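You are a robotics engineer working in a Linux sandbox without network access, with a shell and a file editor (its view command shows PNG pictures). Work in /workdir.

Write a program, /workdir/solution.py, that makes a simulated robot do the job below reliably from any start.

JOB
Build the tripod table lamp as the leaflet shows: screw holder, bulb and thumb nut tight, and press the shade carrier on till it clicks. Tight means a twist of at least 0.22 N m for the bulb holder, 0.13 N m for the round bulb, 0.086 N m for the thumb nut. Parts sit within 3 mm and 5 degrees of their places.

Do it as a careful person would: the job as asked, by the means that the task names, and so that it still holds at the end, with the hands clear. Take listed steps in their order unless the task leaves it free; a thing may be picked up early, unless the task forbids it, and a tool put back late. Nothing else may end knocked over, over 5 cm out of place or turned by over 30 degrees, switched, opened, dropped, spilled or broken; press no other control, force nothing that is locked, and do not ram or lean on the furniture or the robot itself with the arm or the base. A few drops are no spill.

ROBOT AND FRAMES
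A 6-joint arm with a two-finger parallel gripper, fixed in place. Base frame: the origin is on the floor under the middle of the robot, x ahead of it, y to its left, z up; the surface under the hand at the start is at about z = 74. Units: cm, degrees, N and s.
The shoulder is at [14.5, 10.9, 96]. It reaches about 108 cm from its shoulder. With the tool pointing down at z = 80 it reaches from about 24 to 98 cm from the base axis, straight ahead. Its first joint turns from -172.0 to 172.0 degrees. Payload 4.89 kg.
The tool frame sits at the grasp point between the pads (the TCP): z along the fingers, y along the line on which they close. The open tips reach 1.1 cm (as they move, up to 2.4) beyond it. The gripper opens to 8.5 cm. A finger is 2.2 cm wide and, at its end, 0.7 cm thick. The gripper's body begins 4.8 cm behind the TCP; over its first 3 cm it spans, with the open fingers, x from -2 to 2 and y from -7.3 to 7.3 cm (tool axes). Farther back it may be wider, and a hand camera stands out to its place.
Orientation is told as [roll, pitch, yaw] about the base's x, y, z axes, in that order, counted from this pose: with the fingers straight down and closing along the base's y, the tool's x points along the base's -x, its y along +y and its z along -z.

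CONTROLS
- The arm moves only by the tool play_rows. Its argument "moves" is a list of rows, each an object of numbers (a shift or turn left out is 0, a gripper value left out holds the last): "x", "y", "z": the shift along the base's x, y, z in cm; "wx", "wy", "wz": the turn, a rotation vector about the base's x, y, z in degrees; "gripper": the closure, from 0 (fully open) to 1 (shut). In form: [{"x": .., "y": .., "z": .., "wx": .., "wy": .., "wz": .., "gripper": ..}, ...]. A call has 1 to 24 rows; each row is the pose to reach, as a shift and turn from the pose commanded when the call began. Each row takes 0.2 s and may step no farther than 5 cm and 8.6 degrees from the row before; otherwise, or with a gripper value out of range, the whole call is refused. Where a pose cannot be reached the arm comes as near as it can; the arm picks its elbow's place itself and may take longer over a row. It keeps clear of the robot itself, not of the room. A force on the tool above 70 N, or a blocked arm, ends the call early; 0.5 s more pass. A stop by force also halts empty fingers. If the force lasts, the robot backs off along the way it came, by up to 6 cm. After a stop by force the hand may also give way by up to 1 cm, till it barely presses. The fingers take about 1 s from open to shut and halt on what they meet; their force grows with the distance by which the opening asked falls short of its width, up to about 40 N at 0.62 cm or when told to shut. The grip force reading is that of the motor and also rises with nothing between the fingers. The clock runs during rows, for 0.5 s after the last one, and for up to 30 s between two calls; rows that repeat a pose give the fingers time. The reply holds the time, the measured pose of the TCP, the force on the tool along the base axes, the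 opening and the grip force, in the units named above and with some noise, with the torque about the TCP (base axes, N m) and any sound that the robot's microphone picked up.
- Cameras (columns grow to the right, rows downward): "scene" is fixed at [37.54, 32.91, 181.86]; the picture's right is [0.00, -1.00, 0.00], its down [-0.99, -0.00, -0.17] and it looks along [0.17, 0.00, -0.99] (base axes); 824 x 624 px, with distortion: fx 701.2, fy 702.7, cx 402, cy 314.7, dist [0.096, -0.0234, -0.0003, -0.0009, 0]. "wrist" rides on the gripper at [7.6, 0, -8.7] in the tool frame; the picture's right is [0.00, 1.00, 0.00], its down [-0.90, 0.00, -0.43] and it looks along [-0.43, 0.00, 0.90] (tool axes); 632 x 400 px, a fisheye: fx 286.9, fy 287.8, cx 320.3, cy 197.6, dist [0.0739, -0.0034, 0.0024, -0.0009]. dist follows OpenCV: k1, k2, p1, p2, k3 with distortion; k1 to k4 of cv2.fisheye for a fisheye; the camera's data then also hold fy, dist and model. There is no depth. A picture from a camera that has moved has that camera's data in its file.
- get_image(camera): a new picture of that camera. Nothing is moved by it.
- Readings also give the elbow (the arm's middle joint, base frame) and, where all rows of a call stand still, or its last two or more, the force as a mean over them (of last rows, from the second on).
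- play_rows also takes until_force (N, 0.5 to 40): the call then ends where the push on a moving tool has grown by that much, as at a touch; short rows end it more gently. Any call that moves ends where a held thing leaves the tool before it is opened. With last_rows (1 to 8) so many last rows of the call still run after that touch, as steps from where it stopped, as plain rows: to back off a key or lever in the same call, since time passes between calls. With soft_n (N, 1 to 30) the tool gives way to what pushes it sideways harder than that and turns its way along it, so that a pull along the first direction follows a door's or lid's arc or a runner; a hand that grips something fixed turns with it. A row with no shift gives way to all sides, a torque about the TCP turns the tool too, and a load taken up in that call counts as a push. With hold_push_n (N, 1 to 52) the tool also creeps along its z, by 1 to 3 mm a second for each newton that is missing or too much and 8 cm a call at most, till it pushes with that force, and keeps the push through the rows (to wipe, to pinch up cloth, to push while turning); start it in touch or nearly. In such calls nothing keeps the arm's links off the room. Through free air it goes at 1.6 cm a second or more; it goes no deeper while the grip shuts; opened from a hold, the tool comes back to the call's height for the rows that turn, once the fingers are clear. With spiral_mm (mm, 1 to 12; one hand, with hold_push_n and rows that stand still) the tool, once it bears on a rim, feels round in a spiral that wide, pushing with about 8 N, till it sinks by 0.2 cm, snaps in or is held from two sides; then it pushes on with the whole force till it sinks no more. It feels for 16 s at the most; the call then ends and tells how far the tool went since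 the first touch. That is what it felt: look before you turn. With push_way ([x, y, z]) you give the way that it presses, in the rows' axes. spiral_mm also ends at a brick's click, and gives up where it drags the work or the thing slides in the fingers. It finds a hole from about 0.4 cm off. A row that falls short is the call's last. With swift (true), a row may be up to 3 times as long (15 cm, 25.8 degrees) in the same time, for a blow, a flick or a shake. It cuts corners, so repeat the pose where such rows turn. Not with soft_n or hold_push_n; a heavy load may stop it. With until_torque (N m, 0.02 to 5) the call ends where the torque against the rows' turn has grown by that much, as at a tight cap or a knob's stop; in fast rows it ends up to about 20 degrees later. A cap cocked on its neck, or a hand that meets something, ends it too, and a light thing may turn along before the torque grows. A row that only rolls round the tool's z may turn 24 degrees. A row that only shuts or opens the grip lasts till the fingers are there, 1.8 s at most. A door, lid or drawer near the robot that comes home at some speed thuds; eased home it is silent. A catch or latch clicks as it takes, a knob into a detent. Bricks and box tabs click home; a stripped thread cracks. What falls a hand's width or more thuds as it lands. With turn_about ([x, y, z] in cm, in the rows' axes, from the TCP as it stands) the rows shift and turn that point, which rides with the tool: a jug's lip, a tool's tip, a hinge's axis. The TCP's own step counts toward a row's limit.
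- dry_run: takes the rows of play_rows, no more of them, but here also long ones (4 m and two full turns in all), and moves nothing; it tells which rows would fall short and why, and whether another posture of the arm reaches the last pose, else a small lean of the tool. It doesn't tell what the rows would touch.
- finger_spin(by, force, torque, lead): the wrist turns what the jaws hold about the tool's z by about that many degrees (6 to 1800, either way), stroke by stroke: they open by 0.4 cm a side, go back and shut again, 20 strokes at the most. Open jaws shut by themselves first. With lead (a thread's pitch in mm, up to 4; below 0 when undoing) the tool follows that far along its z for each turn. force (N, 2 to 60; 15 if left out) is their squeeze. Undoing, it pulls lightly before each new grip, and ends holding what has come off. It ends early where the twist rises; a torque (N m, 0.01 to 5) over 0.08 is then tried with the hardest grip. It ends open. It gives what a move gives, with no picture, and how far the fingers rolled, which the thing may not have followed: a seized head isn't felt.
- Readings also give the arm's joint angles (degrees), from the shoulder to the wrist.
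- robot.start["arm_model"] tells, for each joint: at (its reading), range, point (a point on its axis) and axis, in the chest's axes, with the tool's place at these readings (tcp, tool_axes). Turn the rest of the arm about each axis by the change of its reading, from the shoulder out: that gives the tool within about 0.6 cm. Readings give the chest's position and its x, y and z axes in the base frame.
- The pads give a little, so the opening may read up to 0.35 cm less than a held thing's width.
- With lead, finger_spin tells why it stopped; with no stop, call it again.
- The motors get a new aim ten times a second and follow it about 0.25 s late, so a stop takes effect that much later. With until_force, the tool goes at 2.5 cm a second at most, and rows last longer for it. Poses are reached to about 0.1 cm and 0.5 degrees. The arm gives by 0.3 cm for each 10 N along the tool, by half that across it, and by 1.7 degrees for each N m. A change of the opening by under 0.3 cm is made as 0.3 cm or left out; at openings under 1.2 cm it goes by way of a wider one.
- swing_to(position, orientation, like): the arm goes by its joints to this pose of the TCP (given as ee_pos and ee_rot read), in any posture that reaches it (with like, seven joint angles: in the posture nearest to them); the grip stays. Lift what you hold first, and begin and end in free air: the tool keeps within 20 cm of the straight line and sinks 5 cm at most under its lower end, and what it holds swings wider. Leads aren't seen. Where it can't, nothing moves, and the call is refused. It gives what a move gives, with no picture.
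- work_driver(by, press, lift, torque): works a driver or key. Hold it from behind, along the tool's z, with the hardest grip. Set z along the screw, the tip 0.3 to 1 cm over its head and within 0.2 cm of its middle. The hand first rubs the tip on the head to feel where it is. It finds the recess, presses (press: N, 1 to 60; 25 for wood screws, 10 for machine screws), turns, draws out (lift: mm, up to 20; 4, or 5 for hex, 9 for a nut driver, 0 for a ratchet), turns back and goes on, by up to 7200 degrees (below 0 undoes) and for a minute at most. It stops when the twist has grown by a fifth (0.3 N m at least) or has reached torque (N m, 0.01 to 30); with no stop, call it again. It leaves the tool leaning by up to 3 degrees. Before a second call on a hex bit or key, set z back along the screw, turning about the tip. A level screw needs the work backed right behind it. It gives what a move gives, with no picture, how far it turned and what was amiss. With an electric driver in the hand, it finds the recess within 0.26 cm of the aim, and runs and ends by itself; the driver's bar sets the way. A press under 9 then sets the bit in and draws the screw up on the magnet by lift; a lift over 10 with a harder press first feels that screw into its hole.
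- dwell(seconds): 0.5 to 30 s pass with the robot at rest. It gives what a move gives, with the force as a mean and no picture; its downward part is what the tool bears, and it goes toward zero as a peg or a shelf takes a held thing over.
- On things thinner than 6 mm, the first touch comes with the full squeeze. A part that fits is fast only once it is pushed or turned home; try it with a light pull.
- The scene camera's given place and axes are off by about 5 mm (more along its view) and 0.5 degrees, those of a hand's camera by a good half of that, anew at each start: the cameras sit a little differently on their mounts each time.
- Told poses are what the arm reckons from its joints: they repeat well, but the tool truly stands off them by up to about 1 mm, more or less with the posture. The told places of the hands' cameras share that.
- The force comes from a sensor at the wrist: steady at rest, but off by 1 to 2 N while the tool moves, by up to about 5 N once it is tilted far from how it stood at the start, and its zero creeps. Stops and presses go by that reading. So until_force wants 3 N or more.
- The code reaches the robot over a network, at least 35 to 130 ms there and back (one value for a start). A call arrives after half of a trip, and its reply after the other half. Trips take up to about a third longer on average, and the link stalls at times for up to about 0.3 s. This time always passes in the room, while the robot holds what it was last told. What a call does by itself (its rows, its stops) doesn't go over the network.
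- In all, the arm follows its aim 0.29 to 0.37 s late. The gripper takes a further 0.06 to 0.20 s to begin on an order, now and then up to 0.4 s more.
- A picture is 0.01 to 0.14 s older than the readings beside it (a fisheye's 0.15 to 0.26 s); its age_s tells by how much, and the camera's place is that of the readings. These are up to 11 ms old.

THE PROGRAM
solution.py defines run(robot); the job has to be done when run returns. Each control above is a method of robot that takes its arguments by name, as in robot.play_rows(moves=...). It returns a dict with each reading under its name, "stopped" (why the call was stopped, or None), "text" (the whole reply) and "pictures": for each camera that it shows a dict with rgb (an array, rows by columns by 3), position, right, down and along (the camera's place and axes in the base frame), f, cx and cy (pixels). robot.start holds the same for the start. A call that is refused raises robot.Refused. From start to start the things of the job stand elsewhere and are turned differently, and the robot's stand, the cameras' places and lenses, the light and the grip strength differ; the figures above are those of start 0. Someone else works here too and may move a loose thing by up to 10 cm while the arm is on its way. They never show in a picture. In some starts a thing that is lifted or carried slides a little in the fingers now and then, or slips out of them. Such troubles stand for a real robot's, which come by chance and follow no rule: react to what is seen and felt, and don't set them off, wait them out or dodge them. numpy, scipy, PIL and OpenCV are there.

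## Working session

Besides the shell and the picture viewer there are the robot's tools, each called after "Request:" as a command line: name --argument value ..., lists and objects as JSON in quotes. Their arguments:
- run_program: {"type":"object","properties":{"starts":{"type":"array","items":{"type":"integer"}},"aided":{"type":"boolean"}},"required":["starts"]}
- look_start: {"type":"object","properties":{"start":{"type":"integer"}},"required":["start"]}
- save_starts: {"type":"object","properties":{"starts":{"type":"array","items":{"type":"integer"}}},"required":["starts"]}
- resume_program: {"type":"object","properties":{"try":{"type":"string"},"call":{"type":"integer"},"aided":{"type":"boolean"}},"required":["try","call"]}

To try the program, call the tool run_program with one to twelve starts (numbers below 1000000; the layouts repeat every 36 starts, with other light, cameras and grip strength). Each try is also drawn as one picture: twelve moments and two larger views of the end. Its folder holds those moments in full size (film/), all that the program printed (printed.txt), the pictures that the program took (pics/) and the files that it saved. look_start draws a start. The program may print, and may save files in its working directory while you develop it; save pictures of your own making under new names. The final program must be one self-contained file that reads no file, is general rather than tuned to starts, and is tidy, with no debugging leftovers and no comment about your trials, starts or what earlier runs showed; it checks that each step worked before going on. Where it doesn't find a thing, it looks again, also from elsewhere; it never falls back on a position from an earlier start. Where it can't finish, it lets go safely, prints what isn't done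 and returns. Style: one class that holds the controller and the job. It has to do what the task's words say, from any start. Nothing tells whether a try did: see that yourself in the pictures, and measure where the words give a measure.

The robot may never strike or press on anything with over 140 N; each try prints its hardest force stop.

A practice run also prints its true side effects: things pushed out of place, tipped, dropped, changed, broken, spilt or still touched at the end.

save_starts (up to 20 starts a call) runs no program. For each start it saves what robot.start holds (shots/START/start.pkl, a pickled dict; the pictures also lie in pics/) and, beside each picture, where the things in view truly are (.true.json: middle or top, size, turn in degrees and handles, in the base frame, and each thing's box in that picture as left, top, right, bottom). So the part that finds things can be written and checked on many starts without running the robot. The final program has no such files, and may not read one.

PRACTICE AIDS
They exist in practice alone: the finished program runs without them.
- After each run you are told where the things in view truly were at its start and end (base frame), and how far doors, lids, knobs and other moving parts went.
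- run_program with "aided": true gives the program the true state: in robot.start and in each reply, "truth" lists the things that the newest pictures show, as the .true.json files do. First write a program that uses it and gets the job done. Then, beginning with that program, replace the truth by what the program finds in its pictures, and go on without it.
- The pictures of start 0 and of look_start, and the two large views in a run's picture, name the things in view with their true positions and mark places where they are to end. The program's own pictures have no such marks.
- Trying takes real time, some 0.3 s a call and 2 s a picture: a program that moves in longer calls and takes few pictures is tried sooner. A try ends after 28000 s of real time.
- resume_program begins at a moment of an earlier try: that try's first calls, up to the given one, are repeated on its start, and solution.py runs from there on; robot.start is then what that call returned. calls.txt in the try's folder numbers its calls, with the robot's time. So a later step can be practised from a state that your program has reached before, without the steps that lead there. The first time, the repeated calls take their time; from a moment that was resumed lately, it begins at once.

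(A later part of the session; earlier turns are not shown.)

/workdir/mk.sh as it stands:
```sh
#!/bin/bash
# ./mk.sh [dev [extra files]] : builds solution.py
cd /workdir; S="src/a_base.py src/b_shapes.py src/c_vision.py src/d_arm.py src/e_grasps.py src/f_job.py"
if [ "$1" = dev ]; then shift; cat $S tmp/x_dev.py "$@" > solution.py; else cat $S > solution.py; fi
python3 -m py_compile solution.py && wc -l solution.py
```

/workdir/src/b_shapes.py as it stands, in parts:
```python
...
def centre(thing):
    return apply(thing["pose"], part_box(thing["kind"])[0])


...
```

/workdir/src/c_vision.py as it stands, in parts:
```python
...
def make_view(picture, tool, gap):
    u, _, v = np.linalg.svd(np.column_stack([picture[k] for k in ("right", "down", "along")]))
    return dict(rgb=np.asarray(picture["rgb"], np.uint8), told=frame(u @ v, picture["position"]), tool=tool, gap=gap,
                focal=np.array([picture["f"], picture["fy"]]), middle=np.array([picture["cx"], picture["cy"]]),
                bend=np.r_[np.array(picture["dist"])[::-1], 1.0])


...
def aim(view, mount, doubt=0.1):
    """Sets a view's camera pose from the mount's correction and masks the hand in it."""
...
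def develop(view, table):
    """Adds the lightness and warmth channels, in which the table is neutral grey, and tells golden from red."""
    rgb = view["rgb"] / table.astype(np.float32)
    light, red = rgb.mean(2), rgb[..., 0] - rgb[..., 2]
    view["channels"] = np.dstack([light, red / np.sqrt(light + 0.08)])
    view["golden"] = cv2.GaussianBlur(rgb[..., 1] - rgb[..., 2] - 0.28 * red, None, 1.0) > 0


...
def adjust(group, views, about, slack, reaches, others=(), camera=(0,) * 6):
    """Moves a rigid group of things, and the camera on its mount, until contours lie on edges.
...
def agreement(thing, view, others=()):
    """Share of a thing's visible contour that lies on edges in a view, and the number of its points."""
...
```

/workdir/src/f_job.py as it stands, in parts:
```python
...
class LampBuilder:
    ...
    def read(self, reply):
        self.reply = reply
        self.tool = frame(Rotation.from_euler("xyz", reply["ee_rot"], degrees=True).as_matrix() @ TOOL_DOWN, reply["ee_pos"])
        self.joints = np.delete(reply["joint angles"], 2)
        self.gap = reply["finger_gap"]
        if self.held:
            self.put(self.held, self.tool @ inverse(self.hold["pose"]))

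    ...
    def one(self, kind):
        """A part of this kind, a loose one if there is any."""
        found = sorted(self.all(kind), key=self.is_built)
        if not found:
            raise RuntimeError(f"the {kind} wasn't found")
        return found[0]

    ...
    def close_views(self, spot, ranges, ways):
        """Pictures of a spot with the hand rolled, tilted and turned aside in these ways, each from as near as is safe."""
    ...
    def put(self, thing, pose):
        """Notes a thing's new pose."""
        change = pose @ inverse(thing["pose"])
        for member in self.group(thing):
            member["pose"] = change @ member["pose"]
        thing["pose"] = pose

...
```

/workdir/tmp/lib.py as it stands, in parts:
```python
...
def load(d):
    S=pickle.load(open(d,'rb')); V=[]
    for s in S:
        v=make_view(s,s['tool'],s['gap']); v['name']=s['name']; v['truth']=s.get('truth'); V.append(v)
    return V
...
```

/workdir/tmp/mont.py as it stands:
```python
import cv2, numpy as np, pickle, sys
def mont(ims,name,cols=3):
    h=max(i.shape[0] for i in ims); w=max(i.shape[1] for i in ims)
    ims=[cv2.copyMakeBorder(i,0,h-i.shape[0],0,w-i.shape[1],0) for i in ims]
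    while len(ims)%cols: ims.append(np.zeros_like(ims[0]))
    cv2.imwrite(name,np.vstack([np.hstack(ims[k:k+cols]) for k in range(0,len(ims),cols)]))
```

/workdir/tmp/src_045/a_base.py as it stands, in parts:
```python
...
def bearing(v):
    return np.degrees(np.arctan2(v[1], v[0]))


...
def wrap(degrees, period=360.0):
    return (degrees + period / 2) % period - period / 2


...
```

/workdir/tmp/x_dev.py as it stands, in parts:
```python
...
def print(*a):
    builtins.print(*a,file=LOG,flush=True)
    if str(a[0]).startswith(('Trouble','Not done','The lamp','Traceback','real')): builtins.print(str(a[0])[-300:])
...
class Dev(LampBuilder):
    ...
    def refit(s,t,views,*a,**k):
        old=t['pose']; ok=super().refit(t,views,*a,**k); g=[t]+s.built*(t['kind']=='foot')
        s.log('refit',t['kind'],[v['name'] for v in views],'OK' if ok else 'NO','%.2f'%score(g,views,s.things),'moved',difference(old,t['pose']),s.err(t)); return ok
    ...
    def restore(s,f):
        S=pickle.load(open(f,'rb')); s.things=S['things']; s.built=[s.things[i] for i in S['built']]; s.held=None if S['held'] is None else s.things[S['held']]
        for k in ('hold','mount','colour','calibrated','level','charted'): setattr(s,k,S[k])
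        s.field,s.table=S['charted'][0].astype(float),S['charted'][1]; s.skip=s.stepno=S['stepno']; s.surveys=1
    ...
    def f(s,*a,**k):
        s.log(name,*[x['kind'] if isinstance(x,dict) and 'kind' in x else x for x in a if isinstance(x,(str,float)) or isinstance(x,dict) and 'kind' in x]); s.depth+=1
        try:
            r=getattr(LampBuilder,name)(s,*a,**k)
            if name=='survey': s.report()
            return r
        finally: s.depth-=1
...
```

```bash
cd /workdir; cat > tmp/t_yaw.py <<'EOF'
exec(open('tmp/lib.py').read())
for d in sys.argv[1:]:
    S=pickle.load(open(d+'/shots.pkl','rb')); out=[]; ty=None
    for i,p in enumerate(S):
        T=p['state']
        for u in p['truth']:
            if u['name']=='lamp foot': ty=u['yaw']
        if len(T['built'])<4: continue
        th=T['things']; f=[t for t in th if t['kind']=='foot'][0]; v=make_view(p,p['tool'],p['gap']); aim(v,T['mount']); develop(v,T['colour'])
        if np.linalg.norm((p['tool'][:3,3]-centre(f))[:2])>9 or len(T['built'])>8: continue
        g=[f]+[th[j] for j in T['built']]; p0=f['pose']; n=[agreement(t,v,th)[1] for t in g[1:4]]
        adjust(g,[v],p0,(0.4,0.4,0.08,0,0,3),(0.5,0.35,0.25,0.15,0.12),th)
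        out.append('%s%d:%.1f'%(th[T['held']]['kind'][0] if T['held'] is not None else '-',sum(n),wrap(bearing(f['pose'][:3,0])-ty+90,120)))
    print(d[5:],'%.1f |'%wrap(bearing(p0[:3,0])-ty+90,120),' '.join(out),flush=True)
EOF
python3 tmp/t_yaw.py runs/056_start43 runs/056_start46 runs/057_start7[345678] runs/059_start8[1345]
```

```text
056_start43 3.6 | -177:1.2 h168:5.4 h183:5.1 b140:1.1 b148:0.3 c0:2.2 c0:-0.1 -152:-0.1 s38:3.8 s126:2.2 -121:2.4 n88:2.6 n95:2.6
056_start46 -0.2 | -174:-1.2 h169:-1.3 h182:-0.8 b138:-1.3 b147:-0.7 -94:-1.8 c0:-9.0 c0:-8.2 -108:-2.5 s63:-1.9 s130:-1.2 -120:-0.7 n110:-0.9 n118:-1.0
057_start73 0.8 | -176:-0.4 h165:-0.1 h180:-0.5 b135:-0.3 b142:-0.6 c0:-0.2 c0:-1.0 -144:-0.1 s15:-0.3 s93:-0.8 -92:-0.2 n83:-0.2 n86:-0.3
057_start74 1.1 | -175:0.5 h170:0.4 h186:0.5 b139:-1.0 b146:-0.2 c0:1.0 c0:5.2 -113:-1.6 s84:-0.1 s85:-0.8 -86:0.5 n112:0.4 n121:0.2
057_start75 -0.3 | -172:0.1 h167:1.1 h180:0.2 b138:-0.8 b149:0.1 c88:0.9 c72:0.3 -118:0.1 -106:0.4 s0:0.1 s25:-0.4 -46:-0.5 n109:-0.6 n116:-0.3
057_start76 1.7 | -173:-0.1 h165:0.0 h184:-0.5 b138:0.2 b148:-0.2 c0:-0.8 c0:-5.3 -93:-0.3 s84:4.0 s96:0.2 -87:0.4 n108:0.2 n113:0.7
057_start77 -1.3 | -179:-0.7 h171:-0.5 h184:-0.2 b139:-5.6 b149:-6.0 -93:0.4 c0:-2.5 c0:-0.5 -116:-0.3 s82:-1.0 s111:-1.7 -104:-1.1 n111:-1.2 n117:-1.3
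057_start78 -2.5 | -176:-2.6 h172:-3.1 h185:-3.2 b140:-1.7 b145:-7.1 c0:-3.5 c0:-3.6 -205:-8.3 s81:-13.0 s106:-11.7 -96:-3.6 n111:-4.3 n120:-3.8
059_start81 1.8 | -198:0.4 h161:0.2 h177:0.1 b133:0.9 b140:0.7 c0:3.1 c0:1.5 -198:0.5 s86:2.0 s112:2.5 -103:1.9 -67:3.1 n81:1.2 n85:1.9
059_start83 -2.3 | -179:0.8 h170:0.6 h186:0.5 b139:-0.8 b148:-0.8 c0:-4.9 c0:-5.8 -112:-1.1 s0:-2.7 s11:-3.1 -21:-2.7 -82:-2.8 n112:-2.8 n119:-3.5
059_start84 1.9 | -177:0.1 h171:0.4 h186:0.2 b140:0.4 b150:-0.1 c24:0.5 c8:0.2 -227:3.6 s86:0.8 s112:-0.6 -107:0.9 n112:0.8 n120:1.0
059_start85 2.8 | -168:0.7 h162:0.3 h176:0.5 b131:-0.5 b139:-0.4 -108:0.9 c0:2.1 c0:1.5 -186:-0.3 s84:1.8 s98:1.7 -86:2.5 n79:2.2 n84:2.3
```

```bash
cd /workdir; grep -n "\] fit shade" runs/057_start78/log.txt runs/059_start85/log.txt; cat > tmp/x4.py <<'EOF'
def MAIN(d):
    d.restore('/workdir/runs/057_start78/ck_CK.pkl'); f=d.one('foot'); p0=f['pose']; V=[]
    for w in ((0,25,0),(0,45,0),(0,45,-45),(0,45,45),(0,25,-60),(0,25,60),(180,55,0),(90,40,0)):
        v=d.close_views(p0[:3,3]+4*Z,(22,26,30,35),(w,)); V+=v; print(w)
        if v: d.put(f,p0); d.refit(f,v,(p0,(0.4,0.4,0.08,0,0,8)))
    d.put(f,p0); d.refit(f,V,(p0,(0.4,0.4,0.08,0,0,8)))
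EOF
CK=$(grep "\] fit shade" runs/057_start78/log.txt | head -1 | sed 's/\[\([0-9]*\) .*/\1/'); sed -i "s/ck_CK/ck_$CK/" tmp/x4.py; echo $CK; ./mk.sh dev tmp/x4.py
```

```text
runs/057_start78/log.txt:193:[635 1395s] fit shade
runs/059_start85/log.txt:286:[897 1925s] fit shade
runs/059_start85/log.txt:311:[968 2085s] fit shade
635
2260 solution.py
```

```bash
cd /workdir && wc -l src/*.py && cat tmp/x4.py
```

```text
   102 src/a_base.py
   268 src/b_shapes.py
   450 src/c_vision.py
   161 src/d_arm.py
   179 src/e_grasps.py
   987 src/f_job.py
  2147 total
def MAIN(d):
    d.restore('/workdir/runs/057_start78/ck_635.pkl'); f=d.one('foot'); p0=f['pose']; V=[]
    for w in ((0,25,0),(0,45,0),(0,45,-45),(0,45,45),(0,25,-60),(0,25,60),(180,55,0),(90,40,0)):
        v=d.close_views(p0[:3,3]+4*Z,(22,26,30,35),(w,)); V+=v; print(w)
        if v: d.put(f,p0); d.refit(f,v,(p0,(0.4,0.4,0.08,0,0,8)))
    d.put(f,p0); d.refit(f,V,(p0,(0.4,0.4,0.08,0,0,8)))
```

Request:
resume_program --try "057_start78" --call 635 --aided true

```text
start 78: the program ran to its end; ended at 1429 s after 15 calls; force stops 0; side effects: none; picture: runs/062_start78/film.png
truly, at the start (base frame, cm): lamp foot middle [8.7, 59.2, 82.1], turned 40.0 degrees; lamp leg middle [44.9, 62.6, 74.7], turned -45.0 degrees; lamp leg middle [49.6, 56.3, 74.7], turned -43.0 degrees; lamp leg middle [53.2, 49.5, 74.7], turned -42.0 degrees; lamp hub middle [30.5, 47.7, 75.0], turned 49.0 degrees; drum shade middle [14.3, 92.0, 79.3], turned -149.0 degrees; bulb holder middle [31.6, 58.6, 75.8], turned -63.0 degrees; round bulb middle [27.5, 77.0, 75.5], turned 19.0 degrees; shade carrier middle [20.3, 69.2, 75.8], turned 40.0 degrees; thumb nut middle [-2.7, 77.8, 75.2], turned -85.0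 degrees; block letter middle [55.5, 26.5, 77.4], turned -45.0 degrees; block letter middle [61.2, 20.9, 77.4], turned -45.0 degrees; block letter middle [49.9, 32.2, 77.4], turned -45.0 degrees; block letter middle [61.9, 32.9, 77.4], turned -45.0 degrees; block letter middle [67.5, 27.2, 77.4], turned -45.0 degrees; block letter middle [56.2, 38.5, 77.4], turned -45.0 degrees
truly, at the end (base frame, cm): lamp foot middle [13.9, 49.9, 82.1], turned 40.0 degrees; lamp leg middle [15.1, 53.1, 81.6], turned -109.0 degrees; lamp leg middle [16.1, 47.3, 81.6], turned 130.0 degrees; lamp leg middle [10.6, 49.3, 81.6], turned -170.0 degrees; lamp hub middle [13.9, 49.8, 88.0], turned 72.0 degrees; drum shade middle [14.3, 92.0, 79.3], turned -149.0 degrees; bulb holder middle [13.9, 49.9, 90.8], turned -107.0 degrees; round bulb middle [13.9, 49.9, 94.4], turned 72.0 degrees; shade carrier middle [14.0, 49.8, 95.4], turned -92.0 degrees; thumb nut middle [-2.7, 77.8, 75.2], turned -85.0 degrees; bulb stand middle [46.5, 40.2, 75.0], turned -45.0 degrees; block letter middle [49.9, 32.2, 77.4], turned -45.0 degrees; block letter middle [56.2, 38.5, 77.4], turned -45.0 degrees; block letter middle [55.5, 26.5, 77.4], turned -45.0 degrees
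real 16 s cpu 7 s mem 126 MB
```

```bash
cd /workdir && cat runs/062_start78/log.txt; cat src/f_job.py | sed -n 1,520p
```

```text
(0, 25, 0)
(0, 45, 0)
(0, 45, -45)
[4 1403s] refit foot ['0'] OK 0.52 moved [-0.17  0.03 -0.1   0.    0.   -7.62] err [0.05 0.11 0.  ] tilt 0.0/0 yaw -11.1
(0, 45, 45)
[8 1412s] refit foot ['1'] OK 0.60 moved [-0.14 -0.02 -0.12  0.    0.    2.43] err [ 0.08  0.06 -0.02] tilt 0.0/0 yaw -1.1
(0, 25, -60)
[12 1421s] refit foot ['2'] OK 0.55 moved [-0.2   0.01 -0.11  0.    0.   -6.44] err [ 0.02  0.09 -0.  ] tilt 0.0/0 yaw -9.9
(0, 25, 60)
[15 1429s] refit foot ['3'] OK 0.53 moved [-0.14 -0.01 -0.13  0.    0.    4.14] err [ 0.08  0.07 -0.03] tilt 0.0/0 yaw 0.6
(180, 55, 0)
(90, 40, 0)
[15 1429s] refit foot ['0', '1', '2', '3'] OK 0.56 moved [-0.17  0.02 -0.12  0.    0.    2.7 ] err [ 0.05  0.1  -0.02] tilt 0.0/0 yaw -0.8
real 16 s cpu 7 s mem 126 MB
# ---------------------------------------------------------------- the controller and the job

TABLE_LEVEL = 74.0
KIT = {"foot": 1, "shade": 1, "leg": 3, "hub": 1, "holder": 1, "stand": 1, "bulb": 1, "carrier": 1, "nut": 1}
STACK = ("hub", "holder", "bulb", "carrier", "shade", "nut")
ROW_KEYS = ("x", "y", "z", "wx", "wy", "wz")
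BARE, SCANT, AMPLE = 0.15, 0.35, 1.5
FOOT_ERRORS = ((0, 0, 0), (0.5, 0, 6), (-0.5, 0, -6), (0, 0.5, 0), (0, -0.5, 0))


class LampBuilder:
    """Drives the arm and builds the lamp. A step that fails raises RuntimeError and is tried again."""

    def __init__(self, robot):
        self.robot = robot
        self.arm = arm_layout(robot.start)
        self.level = TABLE_LEVEL
        self.mount, self.calibrated, self.colour = frame(), False, None
        self.field = self.table = None
        self.things, self.built, self.barred, self.fallen = [], [], [], set()
        self.held = self.hold = self.doubted = None
        self.surveys = 0
        self.read(robot.start)

    # ------------------------------------------------------------ moving

    def read(self, reply):
        self.reply = reply
        self.tool = frame(Rotation.from_euler("xyz", reply["ee_rot"], degrees=True).as_matrix() @ TOOL_DOWN, reply["ee_pos"])
        self.joints = np.delete(reply["joint angles"], 2)
        self.gap = reply["finger_gap"]
        if self.held:
            self.put(self.held, self.tool @ inverse(self.hold["pose"]))

    def check_hold(self):
        if self.held and (self.gap < self.hold["empty"] or "left the tool" in (self.reply["stopped"] or "")):
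            thing, self.held = self.held, None
            self.lose(thing, "slipped out of the fingers")

    def follow(self, poses, **options):
        """Plays tool poses in turn. Returns False if a touch that was asked for ended the move."""
        poses = [pose for a, b in zip([self.tool] + poses, poses) for pose in straight(a, b, 4.5)]
        for first in range(0, len(poses), 23):
            batch = poses[first:first + 23]
            rows = [dict(zip(ROW_KEYS, map(float, difference(self.tool, pose)))) for pose in batch]
            self.read(self.robot.play_rows(moves=rows + rows[-1:], **options))
            self.check_hold()
            if "blocked" in (self.reply["stopped"] or ""):
                self.barred.append(self.tool)
            elif self.reply["stopped"] and options:
                return False
            if self.reply["stopped"] or not alike(self.tool, batch[-1], 1.2, 4):
                raise RuntimeError(f"a move ended short ({self.reply['stopped'] or 'out of reach'})")
        return True

    def line(self, goal, step=2.0, **options):
        return self.follow(straight(self.tool, goal, step), **options)

    def settle(self, goal):
        """Goes to a near pose and corrects what is left over."""
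        for _ in range(3):
            self.line(goal, 1.0)
            if alike(self.tool, goal, 0.04, 0.35):
                break

    def set_gap(self, gap):
        self.read(self.robot.play_rows(moves=[dict(gripper=float(np.clip(1 - gap / 8.5, 0, 1)))] * 2))

    def pause(self):
        self.read(self.robot.dwell(seconds=0.5))
        self.check_hold()

    def go(self, goal):
        path = self.route(goal)
        if path is None:
            raise RuntimeError("no free way for the arm")
        self.follow(path)

    # ------------------------------------------------------------ planning

    def all(self, kind):
        return [thing for thing in self.things if thing["kind"] == kind]

    def one(self, kind):
        """A part of this kind, a loose one if there is any."""
        found = sorted(self.all(kind), key=self.is_built)
        if not found:
            raise RuntimeError(f"the {kind} wasn't found")
        return found[0]

    def is_built(self, thing):
        return any(thing is other for other in self.built)

    def others(self, *left_out):
        return [thing for thing in self.things if not any(thing is other for other in left_out)]

    def clearance(self, spheres, things):
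        """Least distance of spheres from the room's obstacles and from these parts."""
        points, radii = spheres[:, :3], spheres[:, 3]
        least = 3.0
        if self.field is not None:
            cells = (points - [*AREA[0], self.level]).T
            least = min(least, (ndimage.map_coordinates(self.field, cells, order=1, mode="nearest") - radii).min())
        for thing in things:
            least = min(least, (part_distance(thing, points, radii + least) - radii).min())
        return least

    def room_at(self, joints, gap, things, load=None, floor=0.1):
        """Clearance of the whole arm; below zero also if it comes too near itself, or nearer to the table than `floor`."""
        if joints is None:
            return -np.inf
        spheres, leeway = robot_spheres(self.arm, joints, gap, load)
        leeway = min(leeway, (spheres[:, 2] - spheres[:, 3]).min() - self.level - floor)
        return min(leeway if leeway < 0 else np.inf, self.clearance(spheres, things))

    def room(self, stations, things, floor=0.1):
        """Least clearance over tool poses, each with its opening."""
        joints = [arm_joints(self.arm, tool) for tool, _ in stations]
        barred = any(alike(stations[0][0], tool, 1.0, 14) for tool in self.barred)
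        least = -np.inf if barred or any(q is None for q in joints) else np.inf
        for q, (_, gap) in zip(joints, stations):
            if least > 0:
                least = min(least, self.room_at(q, gap, things, floor=floor))
        return least

    def load(self):
        return placed_spheres(part(self.held["kind"], inverse(self.hold["pose"]))) if self.held else None

    def waypoints(self, goal):
        """Poses by which a move may go: over and behind its two ends, and high over the table between them."""
        for end in (self.tool, goal):
            outward = heading(bearing(end[:3, 3] - self.arm["base"]))
            aside = np.cross(Z, outward)
            yield from (backed(end, 7), shifted(end, 5 * Z))
            for height, shift in itertools.product((12, 21.5, 28, 35, 42), (0 * Z, -9 * outward, -18 * outward, 7 * outward,
                                                                           10 * aside, -10 * aside)):
                if self.level + height > end[2, 3] - 6:
                    yield shifted(end, shift + Z * max(self.level + height - end[2, 3], 0))
        first, last = (bearing(end[:3, 3] - self.arm["base"]) for end in (self.tool, goal))
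        for azimuth, radius, height in itertools.product(np.linspace(first, last, 3), (40, 52, 66), (34, 45)):
            yield self.lookout(azimuth, radius, 0, height)

    def route(self, goal):
        """Tool poses that lead to a goal over everything in the way, or None."""
        things, load = self.others(self.held), self.load()
        nodes = [self.joints] + [arm_joints(self.arm, pose) for pose in (goal, *self.waypoints(goal))]
        if nodes[1] is None:
            return None
        nodes = np.array([q for q in nodes if q is not None])
        spots = np.array([arm_chain(self.arm, q)[0][:3, 3] for q in nodes])

        @remembered
        def room(q):
            return self.room_at(q, self.gap, things, load, 1.0)

        def surcharge(a, b):
            """Nothing for ample room all the way, much for scant room; near a tight end less is asked."""
            charge = 0
            for q in joint_steps(nodes[a], nodes[b])[::-1]:
                ranges = np.linalg.norm(spots[:2] - arm_chain(self.arm, q)[0][:3, 3], axis=1)
                ends = np.array([room(nodes[0]), room(nodes[1])])
                if room(q) < min(0.5, *(ends - 0.2 + (0.04 + np.clip(-0.15 * ends, 0, 0.25)) * ranges)):
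                    return np.inf
                charge = max(charge, 100 * (min(AMPLE, *(ends + 0.12 * ranges)) - room(q)))
            return charge

        lengths = joint_distance(nodes, nodes[:, None]) + 12
        high = spots[:, 2] > self.level + (11 if self.held else 21)
        lengths[(cdist(spots[:, :2], spots[:, :2]) > 11) & ~np.outer(high, high)] = np.inf
        path = cheapest_path(lengths, surcharge)
        if path is None:
            return None
        steps = [q for a, b in zip(path, path[1:]) for q in joint_steps(nodes[a], nodes[b])]
        return thinned(self.tool, [arm_chain(self.arm, q)[0] for q in steps[:-1]] + [goal])

    def pick_room(self, thing, hold, things, floor=0.1):
        tool = thing["pose"] @ hold["pose"]
        room = self.room([(tool, hold["opening"]), (tool, hold["width"]), (backed(tool, 3), hold["opening"]),
                          (backed(tool, 6), hold["opening"]), (shifted(tool, 4 * Z), hold["width"])], things, floor)
        for gap in (hold["opening"], hold["width"] + 0.7) if room > 0 else ():
            hand = hand_spheres(round(gap, 1))
            if (shape_distance(SHAPES[thing["kind"]], apply(hold["pose"], hand[:, :3])) - hand[:, 3]).min() < 0.05:
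                return -np.inf
        return room

    def plan(self, thing, holds, goals=(), lift=0, things=None, least=SCANT):
        """The best pair of a hold and one of the goals, as (hold, goal's index), or None."""
        things = [other for other in (self.things if things is None else things) if other is not thing]

        @remembered
        def strain(tool):
            joints = arm_joints(self.arm, tool) if tool[2, 2] < 0.1 else None
            return np.inf if joints is None else (joints[5] / 250) ** 2 + max(30 - joints[2], 0) / 30

        @remembered
        def pick_room(i):
            return self.pick_room(thing, holds[i], things)

        @remembered
        def place_room(tool, over, width):
            return self.room([(tool, width + 0.8), (over, width), (backed(tool, 3), width + 0.8),
                              (backed(tool, 7), width + 0.8)], things)

        options = []
        for i, hold in enumerate(holds):
            cost = hold["cost"] + strain(thing["pose"] @ hold["pose"])
            if cost < np.inf:
                options += [(cost + strain(goal @ hold["pose"]), i, j) for j, goal in enumerate(goals)] or [(cost, i, None)]
        best, choice = -np.inf, None
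        for cost, i, j in sorted(options, key=lambda option: option[0]):
            if 2 * AMPLE - cost <= best:
                break
            room = min(AMPLE, pick_room(i))
            if room > least and room + AMPLE - cost > best:
                there = AMPLE if j is None else min(AMPLE, place_room(
                    goals[j] @ holds[i]["pose"], above(thing["kind"], goals[j], holds[i], lift), holds[i]["width"]))
                if there > min(least, SCANT) and room + there - cost > best:
                    best, choice = room + there - cost, (holds[i], j)
        return choice

    # ------------------------------------------------------------ looking

    def look(self):
        self.pause()
        view = make_view(self.robot.get_image(camera="wrist")["pictures"]["wrist"], self.tool, self.gap)
        aim(view, self.mount, 0.1 if self.calibrated else 0.8)
        if self.colour is not None:
            develop(view, self.colour)
        return view

    def lookout(self, azimuth, radius, roll, height=36):
        """A tool pose from which the camera overlooks the table."""
        return frame(leaning(azimuth, 6, roll), self.arm["base"] * [1, 1, 0] + heading(azimuth) * radius + Z * (self.level + height))

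    def tour(self, poses):
        """Pictures from those of the poses that the arm can safely reach."""
        views = []
        for pose in poses:
            clear = self.room_at(arm_joints(self.arm, pose), self.gap, self.others(self.held), self.load()) > AMPLE
            path = self.route(pose) if clear else None
            if path:
                self.follow(path)
                if not self.held and self.gap < 8 and self.room_at(self.joints, 8.5, self.things) > AMPLE:
                    self.set_gap(8.5)
                views.append(self.look())
                if self.held:
                    blot(views[-1], views[-1]["mask"], placed_spheres(self.held))
        return views

    def chart(self, views, guessed=()):
        heights, self.table = obstacle_heights(views, [*self.others(self.held), *guessed], self.level, self.arm["base"])
        self.field = distance_field(heights)

    def survey(self):
        """Looks over the table from near the robot and from farther out, finds the parts and charts the rest."""
        shift = (0, 6, -5, 3)[self.surveys % 4]
        self.surveys += 1
        views = self.tour([self.lookout(azimuth - abs(shift), 46, 4 * shift) for azimuth in (70, 45, 20, -5)])
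        if self.colour is None and views:
            self.colour = table_colour(views, self.level)
            for view in views:
                develop(view, self.colour)
            self.chart(views)
        views += self.tour([self.lookout(azimuth + shift, 62 + shift, 80 * (-1) ** i, 34 + 4 * bool(self.built))
                            for i, azimuth in enumerate(range(-10, 101, 12))])
        if len(views) < 3:
            raise RuntimeError("too few places to look from")
        if not self.calibrated:
            self.find_camera(views)
            self.chart(views)
            views += self.calibrate(views)
        self.find_parts(views)
        self.chart(views)

    def find_camera(self, views):
        """A first correction of the camera's mount from how the foot shows; finds the tall parts with it."""
        results = []
        for foot in proposals("foot", colour_slices(views, self.level), self.level, 4):
            for view in views:
                aim(view, self.mount, 0.8)
            near = best_views(foot, views, 10)
            if len(near) > 2:
                face_sockets(foot, near)
                change = adjust([foot], near, *resting_slack(foot), (1.5, 1.2, 0.8, 0.5, 0.3, 0.2), (), MOUNT_SLACK)
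                results.append((score([foot], near), change, foot))
        merit, change, foot = max(results, key=lambda result: result[0], default=(0, None, None))
        if merit < SEEN:
            raise RuntimeError("the foot wasn't found")
        self.mount = self.mount @ change
        for view in views:
            aim(view, self.mount, 0.4)
        self.things = [foot] + detect("shade", 1, views, colour_slices(views, self.level), self.level, [foot])

    def close_views(self, spot, ranges, ways):
        """Pictures of a spot with the hand rolled, tilted and turned aside in these ways, each from as near as is safe."""
        azimuth, views = bearing(spot - self.arm["base"]), []
        for roll, tilt, side in ways:
            rot = leaning(azimuth + side, tilt, roll)
            poses = [frame(rot, spot - rot @ (CAMERA_PLACE + unit([-0.25, 0, 0.97]) * far)) for far in ranges]
            views += self.tour([pose for pose in poses if self.room([(pose, self.gap)], self.others(self.held)) > 2.5][:1])
        return views

    def calibrate(self, views):
        """Corrects the camera's mount from close views of the foot, and returns those."""
        foot = self.one("foot")
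        close = self.close_views(foot["pose"][:3, 3] + 4 * Z, (22, 26, 30, 35), (
            (-100, 15, 0), (-60, 30, -35), (0, 25, 0), (0, -8, 0), (60, 30, 35), (100, 15, 0), (155, 50, 0)))
        change = adjust([foot], close + best_views(foot, views, 6), *resting_slack(foot, level=0.06),
                        (0.6, 0.4, 0.3, 0.2, 0.15, 0.12), self.things, MOUNT_SLACK)
        shares = [agreement(foot, view, self.things) for view in close]
        if len(close) < 3 or any(share < SEEN and count > 30 for share, count in shares):
            raise RuntimeError("the foot isn't where it was seen")
        self.mount, self.calibrated = self.mount @ change, True
        for view in views + close:
            aim(view, self.mount)
        return close

    def find_parts(self, views):
        """Checks the known parts against new views and searches for those that are missing."""
        loose = [thing for thing in self.others(self.held, *self.built) if thing["kind"] != "foot"]
        slices = functools.lru_cache(maxsize=None)(lambda: colour_slices(views, self.level))
        for foot in self.all("foot"):
            moved_away = not self.refit(foot, best_views(foot, views, 5))
            if moved_away:
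                found = detect("foot", 1, views, slices(), self.level, [])
                if not found:
                    raise RuntimeError("the foot wasn't found again")
                self.put(foot, frame(foot["pose"][:3, :3], found[0]["pose"][:3, 3]))
            if moved_away or len(self.built) <= KIT["leg"]:
                self.find_turn(foot, best_views(foot, views, 4), 0.4)
        gone = [thing for thing in loose if thing.get("lost") or not self.refit(thing, best_views(thing, views, 5))]
        self.things = self.others(*gone)
        for kind, count in KIT.items():
            missing = count - sum(thing is not self.doubted for thing in self.all(kind))
            found = detect(kind, missing, views, slices(), self.level, self.others(self.held)) if missing else []
            if kind not in self.fallen:
                self.things, missing, found = self.things + found, missing - len(found), []
            if missing:
                self.chart(views, found)
                self.search(found + suspects(kind, views, slices(), self.level, self.others(self.held) + found), missing, views)
            if len(self.all(kind)) > count:
                self.things = self.others(self.doubted)
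                self.built = [thing for thing in self.built if thing is not self.doubted]
        self.doubted = None

    def search(self, guesses, missing, views):
        """Looks from close by at the places where missing parts may lie, any way up."""
        for guess in guesses:
            if missing:
                self.things.append(guess)
                try:
                    close = self.close_views(centre(guess), (21, 25, 30), ((-90, 10, 0), (0, 5, 0), (90, 10, 0), (150, 45, 0)))
                finally:
                    self.things.pop()
                merit, thing = identify(guess, close + best_views(guess, views, max(4 - len(close), 0)),
                                        self.others(self.held), self.level)
                if merit > FOUND:
                    self.things.append(thing)
                    missing -= 1

    def lose(self, thing, trouble):
        """Gives up the step; a loose part will be searched for anew."""
        if thing["kind"] != "foot" and not self.is_built(thing):
            thing["lost"] = True
            self.fallen.add(thing["kind"])
        raise RuntimeError(f"the {thing['kind']} {trouble}")

    def group(self, thing):
        """A thing and what moves with it: the foot carries all that is built."""
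        return [thing] + self.built * (thing["kind"] == "foot")

    def put(self, thing, pose):
        """Notes a thing's new pose."""
        change = pose @ inverse(thing["pose"])
        for member in self.group(thing):
            member["pose"] = change @ member["pose"]
        thing["pose"] = pose

    def refit(self, thing, views, freedom=None, least=SEEN):
        """Measures anew where a thing is; the farther from its old place, the more clearly it has to show there.
        False if the views show it in neither."""
        start, group = thing["pose"], self.group(thing)
        if not freedom and thing["kind"] == "foot":
            freedom = start, (0.4, 0.4, 0.08, 0, 0, 10 * (len(self.built) < KIT["leg"]))
        before = score(group, views, self.things)
        adjust(group, views, *(freedom or resting_slack(thing, 0.5)), (0.5, 0.35, 0.25, 0.15, 0.12), self.things)
        after = score(group, views, self.things)
        if before > least and after + 0.1 - 0.2 * np.linalg.norm(difference(start, thing["pose"])[:3]) < before:
            self.put(thing, start)
        elif max(after, score([thing], views, self.things)) <= least:
            self.put(thing, start)
            return before > least
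        return True

    def find_turn(self, thing, views, shift):
        """Measures anew a thing with three legs or spokes that may have turned by any angle."""
        start, trials = thing["pose"], []
        for yaw in range(-56, 60, 8):
            self.put(thing, start @ frame(turn(Z, yaw)))
            if self.refit(thing, views, (thing["pose"], (shift, shift, 0.08, 0, 0, 8))):
                own, whole = (score(members, views, self.things) for members in ([thing], self.group(thing)))
                trials.append((own + 0.15 * whole - abs(yaw) / 4000, thing["pose"]))
        self.put(thing, max(trials, key=lambda trial: trial[0], default=(0, start))[1])
        return bool(trials)

    def pads(self):
        """The frame between the pads about which a held part can pivot."""
        return self.tool @ frame(pos=Z * (finger_reach(self.gap) - 0.8))

    def measure_hold(self, view):
        """Measures how the held part sits in the fingers, also if it has slid there."""
        thing, others, pads = self.held, self.others(self.held), self.pads()
        lean, trials = 1.0 if thing["kind"] in ("leg", "bulb", "carrier") else 0.15, []
        for x, z, tilt in [(0, 0, 0), *itertools.product((0, -0.5, 0.5), (0, 0.5), (0, -8, 8))]:
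            trial = part(thing["kind"], pads @ twist((x, 0, z, 0, tilt, 0)) @ inverse(pads) @ thing["pose"])
            slack = (0.4, 0.05, 0.3, 0.5, 6, 0.5) if trials else (0.1, 0.05, 0.04, lean / 2, lean, 0.4)
            adjust([trial], [view], pads, slack, (0.35, 0.25, 0.15, 0.12), others)
            trials.append((agreement(trial, view, others)[0] + 0.1 * (not trials), trial["pose"]))
            if trials[0][0] > 0.75:
                break
        merit, pose = max(trials, key=lambda trial: trial[0])
        if merit > SEEN:
            thing["pose"], self.hold["pose"] = pose, inverse(pose) @ self.tool

    def measure_tip(self, view, rise):
        """Measures the hold once more, now that a touch has shown the part's lower end to be higher by `rise`."""
        thing = self.held
        sight = tip(thing) - view["pose"][:3, 3]
        beyond = rise - np.clip(rise, -0.06, 0.06)
        thing["pose"] = shifted(thing["pose"], sight * [1, 1, 0] * beyond / sight[2] + rise * Z)
        lean = 1.0 if thing["kind"] == "bulb" else 0.15
        adjust([thing], [view], frame(turn(Z, bearing(self.tool[:3, 1]) - 90), tip(thing)),
               (0.08, 0.06, 0.02, lean / 2, 3 * lean, lean), (0.25, 0.15, 0.12), self.others(thing))
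        self.hold["pose"] = inverse(thing["pose"]) @ self.tool

    # ------------------------------------------------------------ handling

    def approach(self, thing, hold):
        """Looks at a part from close by and brings the open fingers round it."""
        if abs(self.gap - hold["opening"]) > 0.3:
            self.set_gap(hold["opening"])
        self.go(backed(thing["pose"] @ hold["pose"], 6))
        if not self.refit(self.one("foot") if self.is_built(thing) else thing, [self.look()]):
            self.lose(thing, "isn't where it was")
        tool = thing["pose"] @ hold["pose"]
        if self.pick_room(thing, hold, self.others(*self.group(thing)), -0.05) < 0.1:
            raise RuntimeError(f"the {thing['kind']} doesn't lie as it seemed")
        self.line(backed(tool, 3))
        if not self.line(tool, 0.4, until_force=6):
            self.barred.append(tool)
            self.line(backed(tool, 6))
            self.lose(thing, "couldn't be reached, as the fingers met something")
        self.settle(tool)

    def grip(self, thing, width):
        """Shuts the fingers, gently on the bulb, and checks that the part is between them."""
        self.set_gap(width - 0.55 if thing["kind"] == "bulb" else 0)
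        if not max(width - 0.4, 0.08) < self.gap < width + 0.3:
            self.let_go(width + 1.3)
            self.lose(thing, "isn't between the fingers")

    def pick(self, thing, hold, lift=4.0):
        self.approach(thing, hold)
        self.grip(thing, hold["width"])
        offset = (inverse(self.tool) @ thing["pose"] @ hold["pose"])[:3, 3] * [1, 0, 1]
        empty = self.gap - 0.25 if thing["kind"] == "bulb" else self.gap / 2
        self.held, self.hold = thing, dict(hold, pose=hold["pose"] @ frame(pos=-offset), empty=empty, rest=thing["pose"])
        self.line(shifted(self.tool, lift * Z), 1.0)

    def let_go(self, gap, back=6.0):
        self.held = None
        self.set_gap(gap)
        self.line(backed(self.tool, back), 1.0)

    def set_down(self, goal):
        """Puts the held part on the table."""
        thing = self.held
        self.go(shifted(goal @ self.hold["pose"], 4 * Z))
        self.measure_hold(self.look())
        tool = goal @ self.hold["pose"]
        self.line(shifted(tool, 2 * Z), 1.0)
        self.feel(tool[:3, 3] - self.tool[:3, 3] - 0.4 * Z)
        self.let_go(self.hold["width"] + 1.2)
        thing["pose"], thing["askew"] = goal, False
        if not self.refit(thing, [self.look()]):
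            self.lose(thing, "didn't stay where it was put")

    def put_back(self):
        """Returns what the hand holds to where it was taken from."""
        if self.held:
            self.set_down(self.hold["rest"])

    def spots(self, start, radius, things, reach=(40, 78)):
        """Places on the table with so much free room round them, nearest to `start` first."""
        cells = grid(1.0, self.level + 1)[::2, ::2][ndimage.distance_transform_edt(self.table)[::2, ::2] > radius]
        ranges = np.linalg.norm((cells - self.arm["base"])[:, :2], axis=1)
        cells = cells[(ranges > reach[0]) & (ranges < reach[1])].astype(float)
        for thing in things:
            cells = cells[distances_to(thing, cells) > radius + 0.5]
        return cells[np.argsort(np.linalg.norm((cells - start)[:, :2], axis=1))] * [1, 1, 0] + Z * start[2]

    def next_goals(self, thing):
        """Where a final hold has to take a part next, as far as that is settled, and how high over that it comes."""
        kind = thing["kind"]
        if upset(thing):
            spot = np.r_[centre(thing)[:2], self.level]
            there = resting(kind, next_rests(thing)[0][0], bearing(self.arm["base"] - spot), spot)
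            return [there["pose"] @ twin for twin in twins(kind)], 4
        seat = STAND_SEAT if kind == "bulb" and lies(thing) else SEATS[kind]
        if seat is STAND_SEAT or self.is_built(self.one(seat.base)):
            base, poses = self.free_seats(kind, seat, self.things)
            return [base @ pose for pose in poses], seat.looks[0]
        return (), 0

    def places(self, thing, others, shunned):
        """A resting part at free places from which it could be taken with a final hold, near and open ones first."""
        middle, radius = centre(thing), max(part_box(thing["kind"])[1][:2 + lies(thing)])
        spots = [spot for spot in [middle, *self.spots(middle, radius + 2.5, others)[::2]]
                 if all(distances_to(other, spot) > radius + 8 for other in shunned)][:150]
        costs = [np.linalg.norm(spot - middle) / 12 - min(self.clearance(np.r_[spot + 10 * Z, radius + 7][None], []), 0) / 2
```

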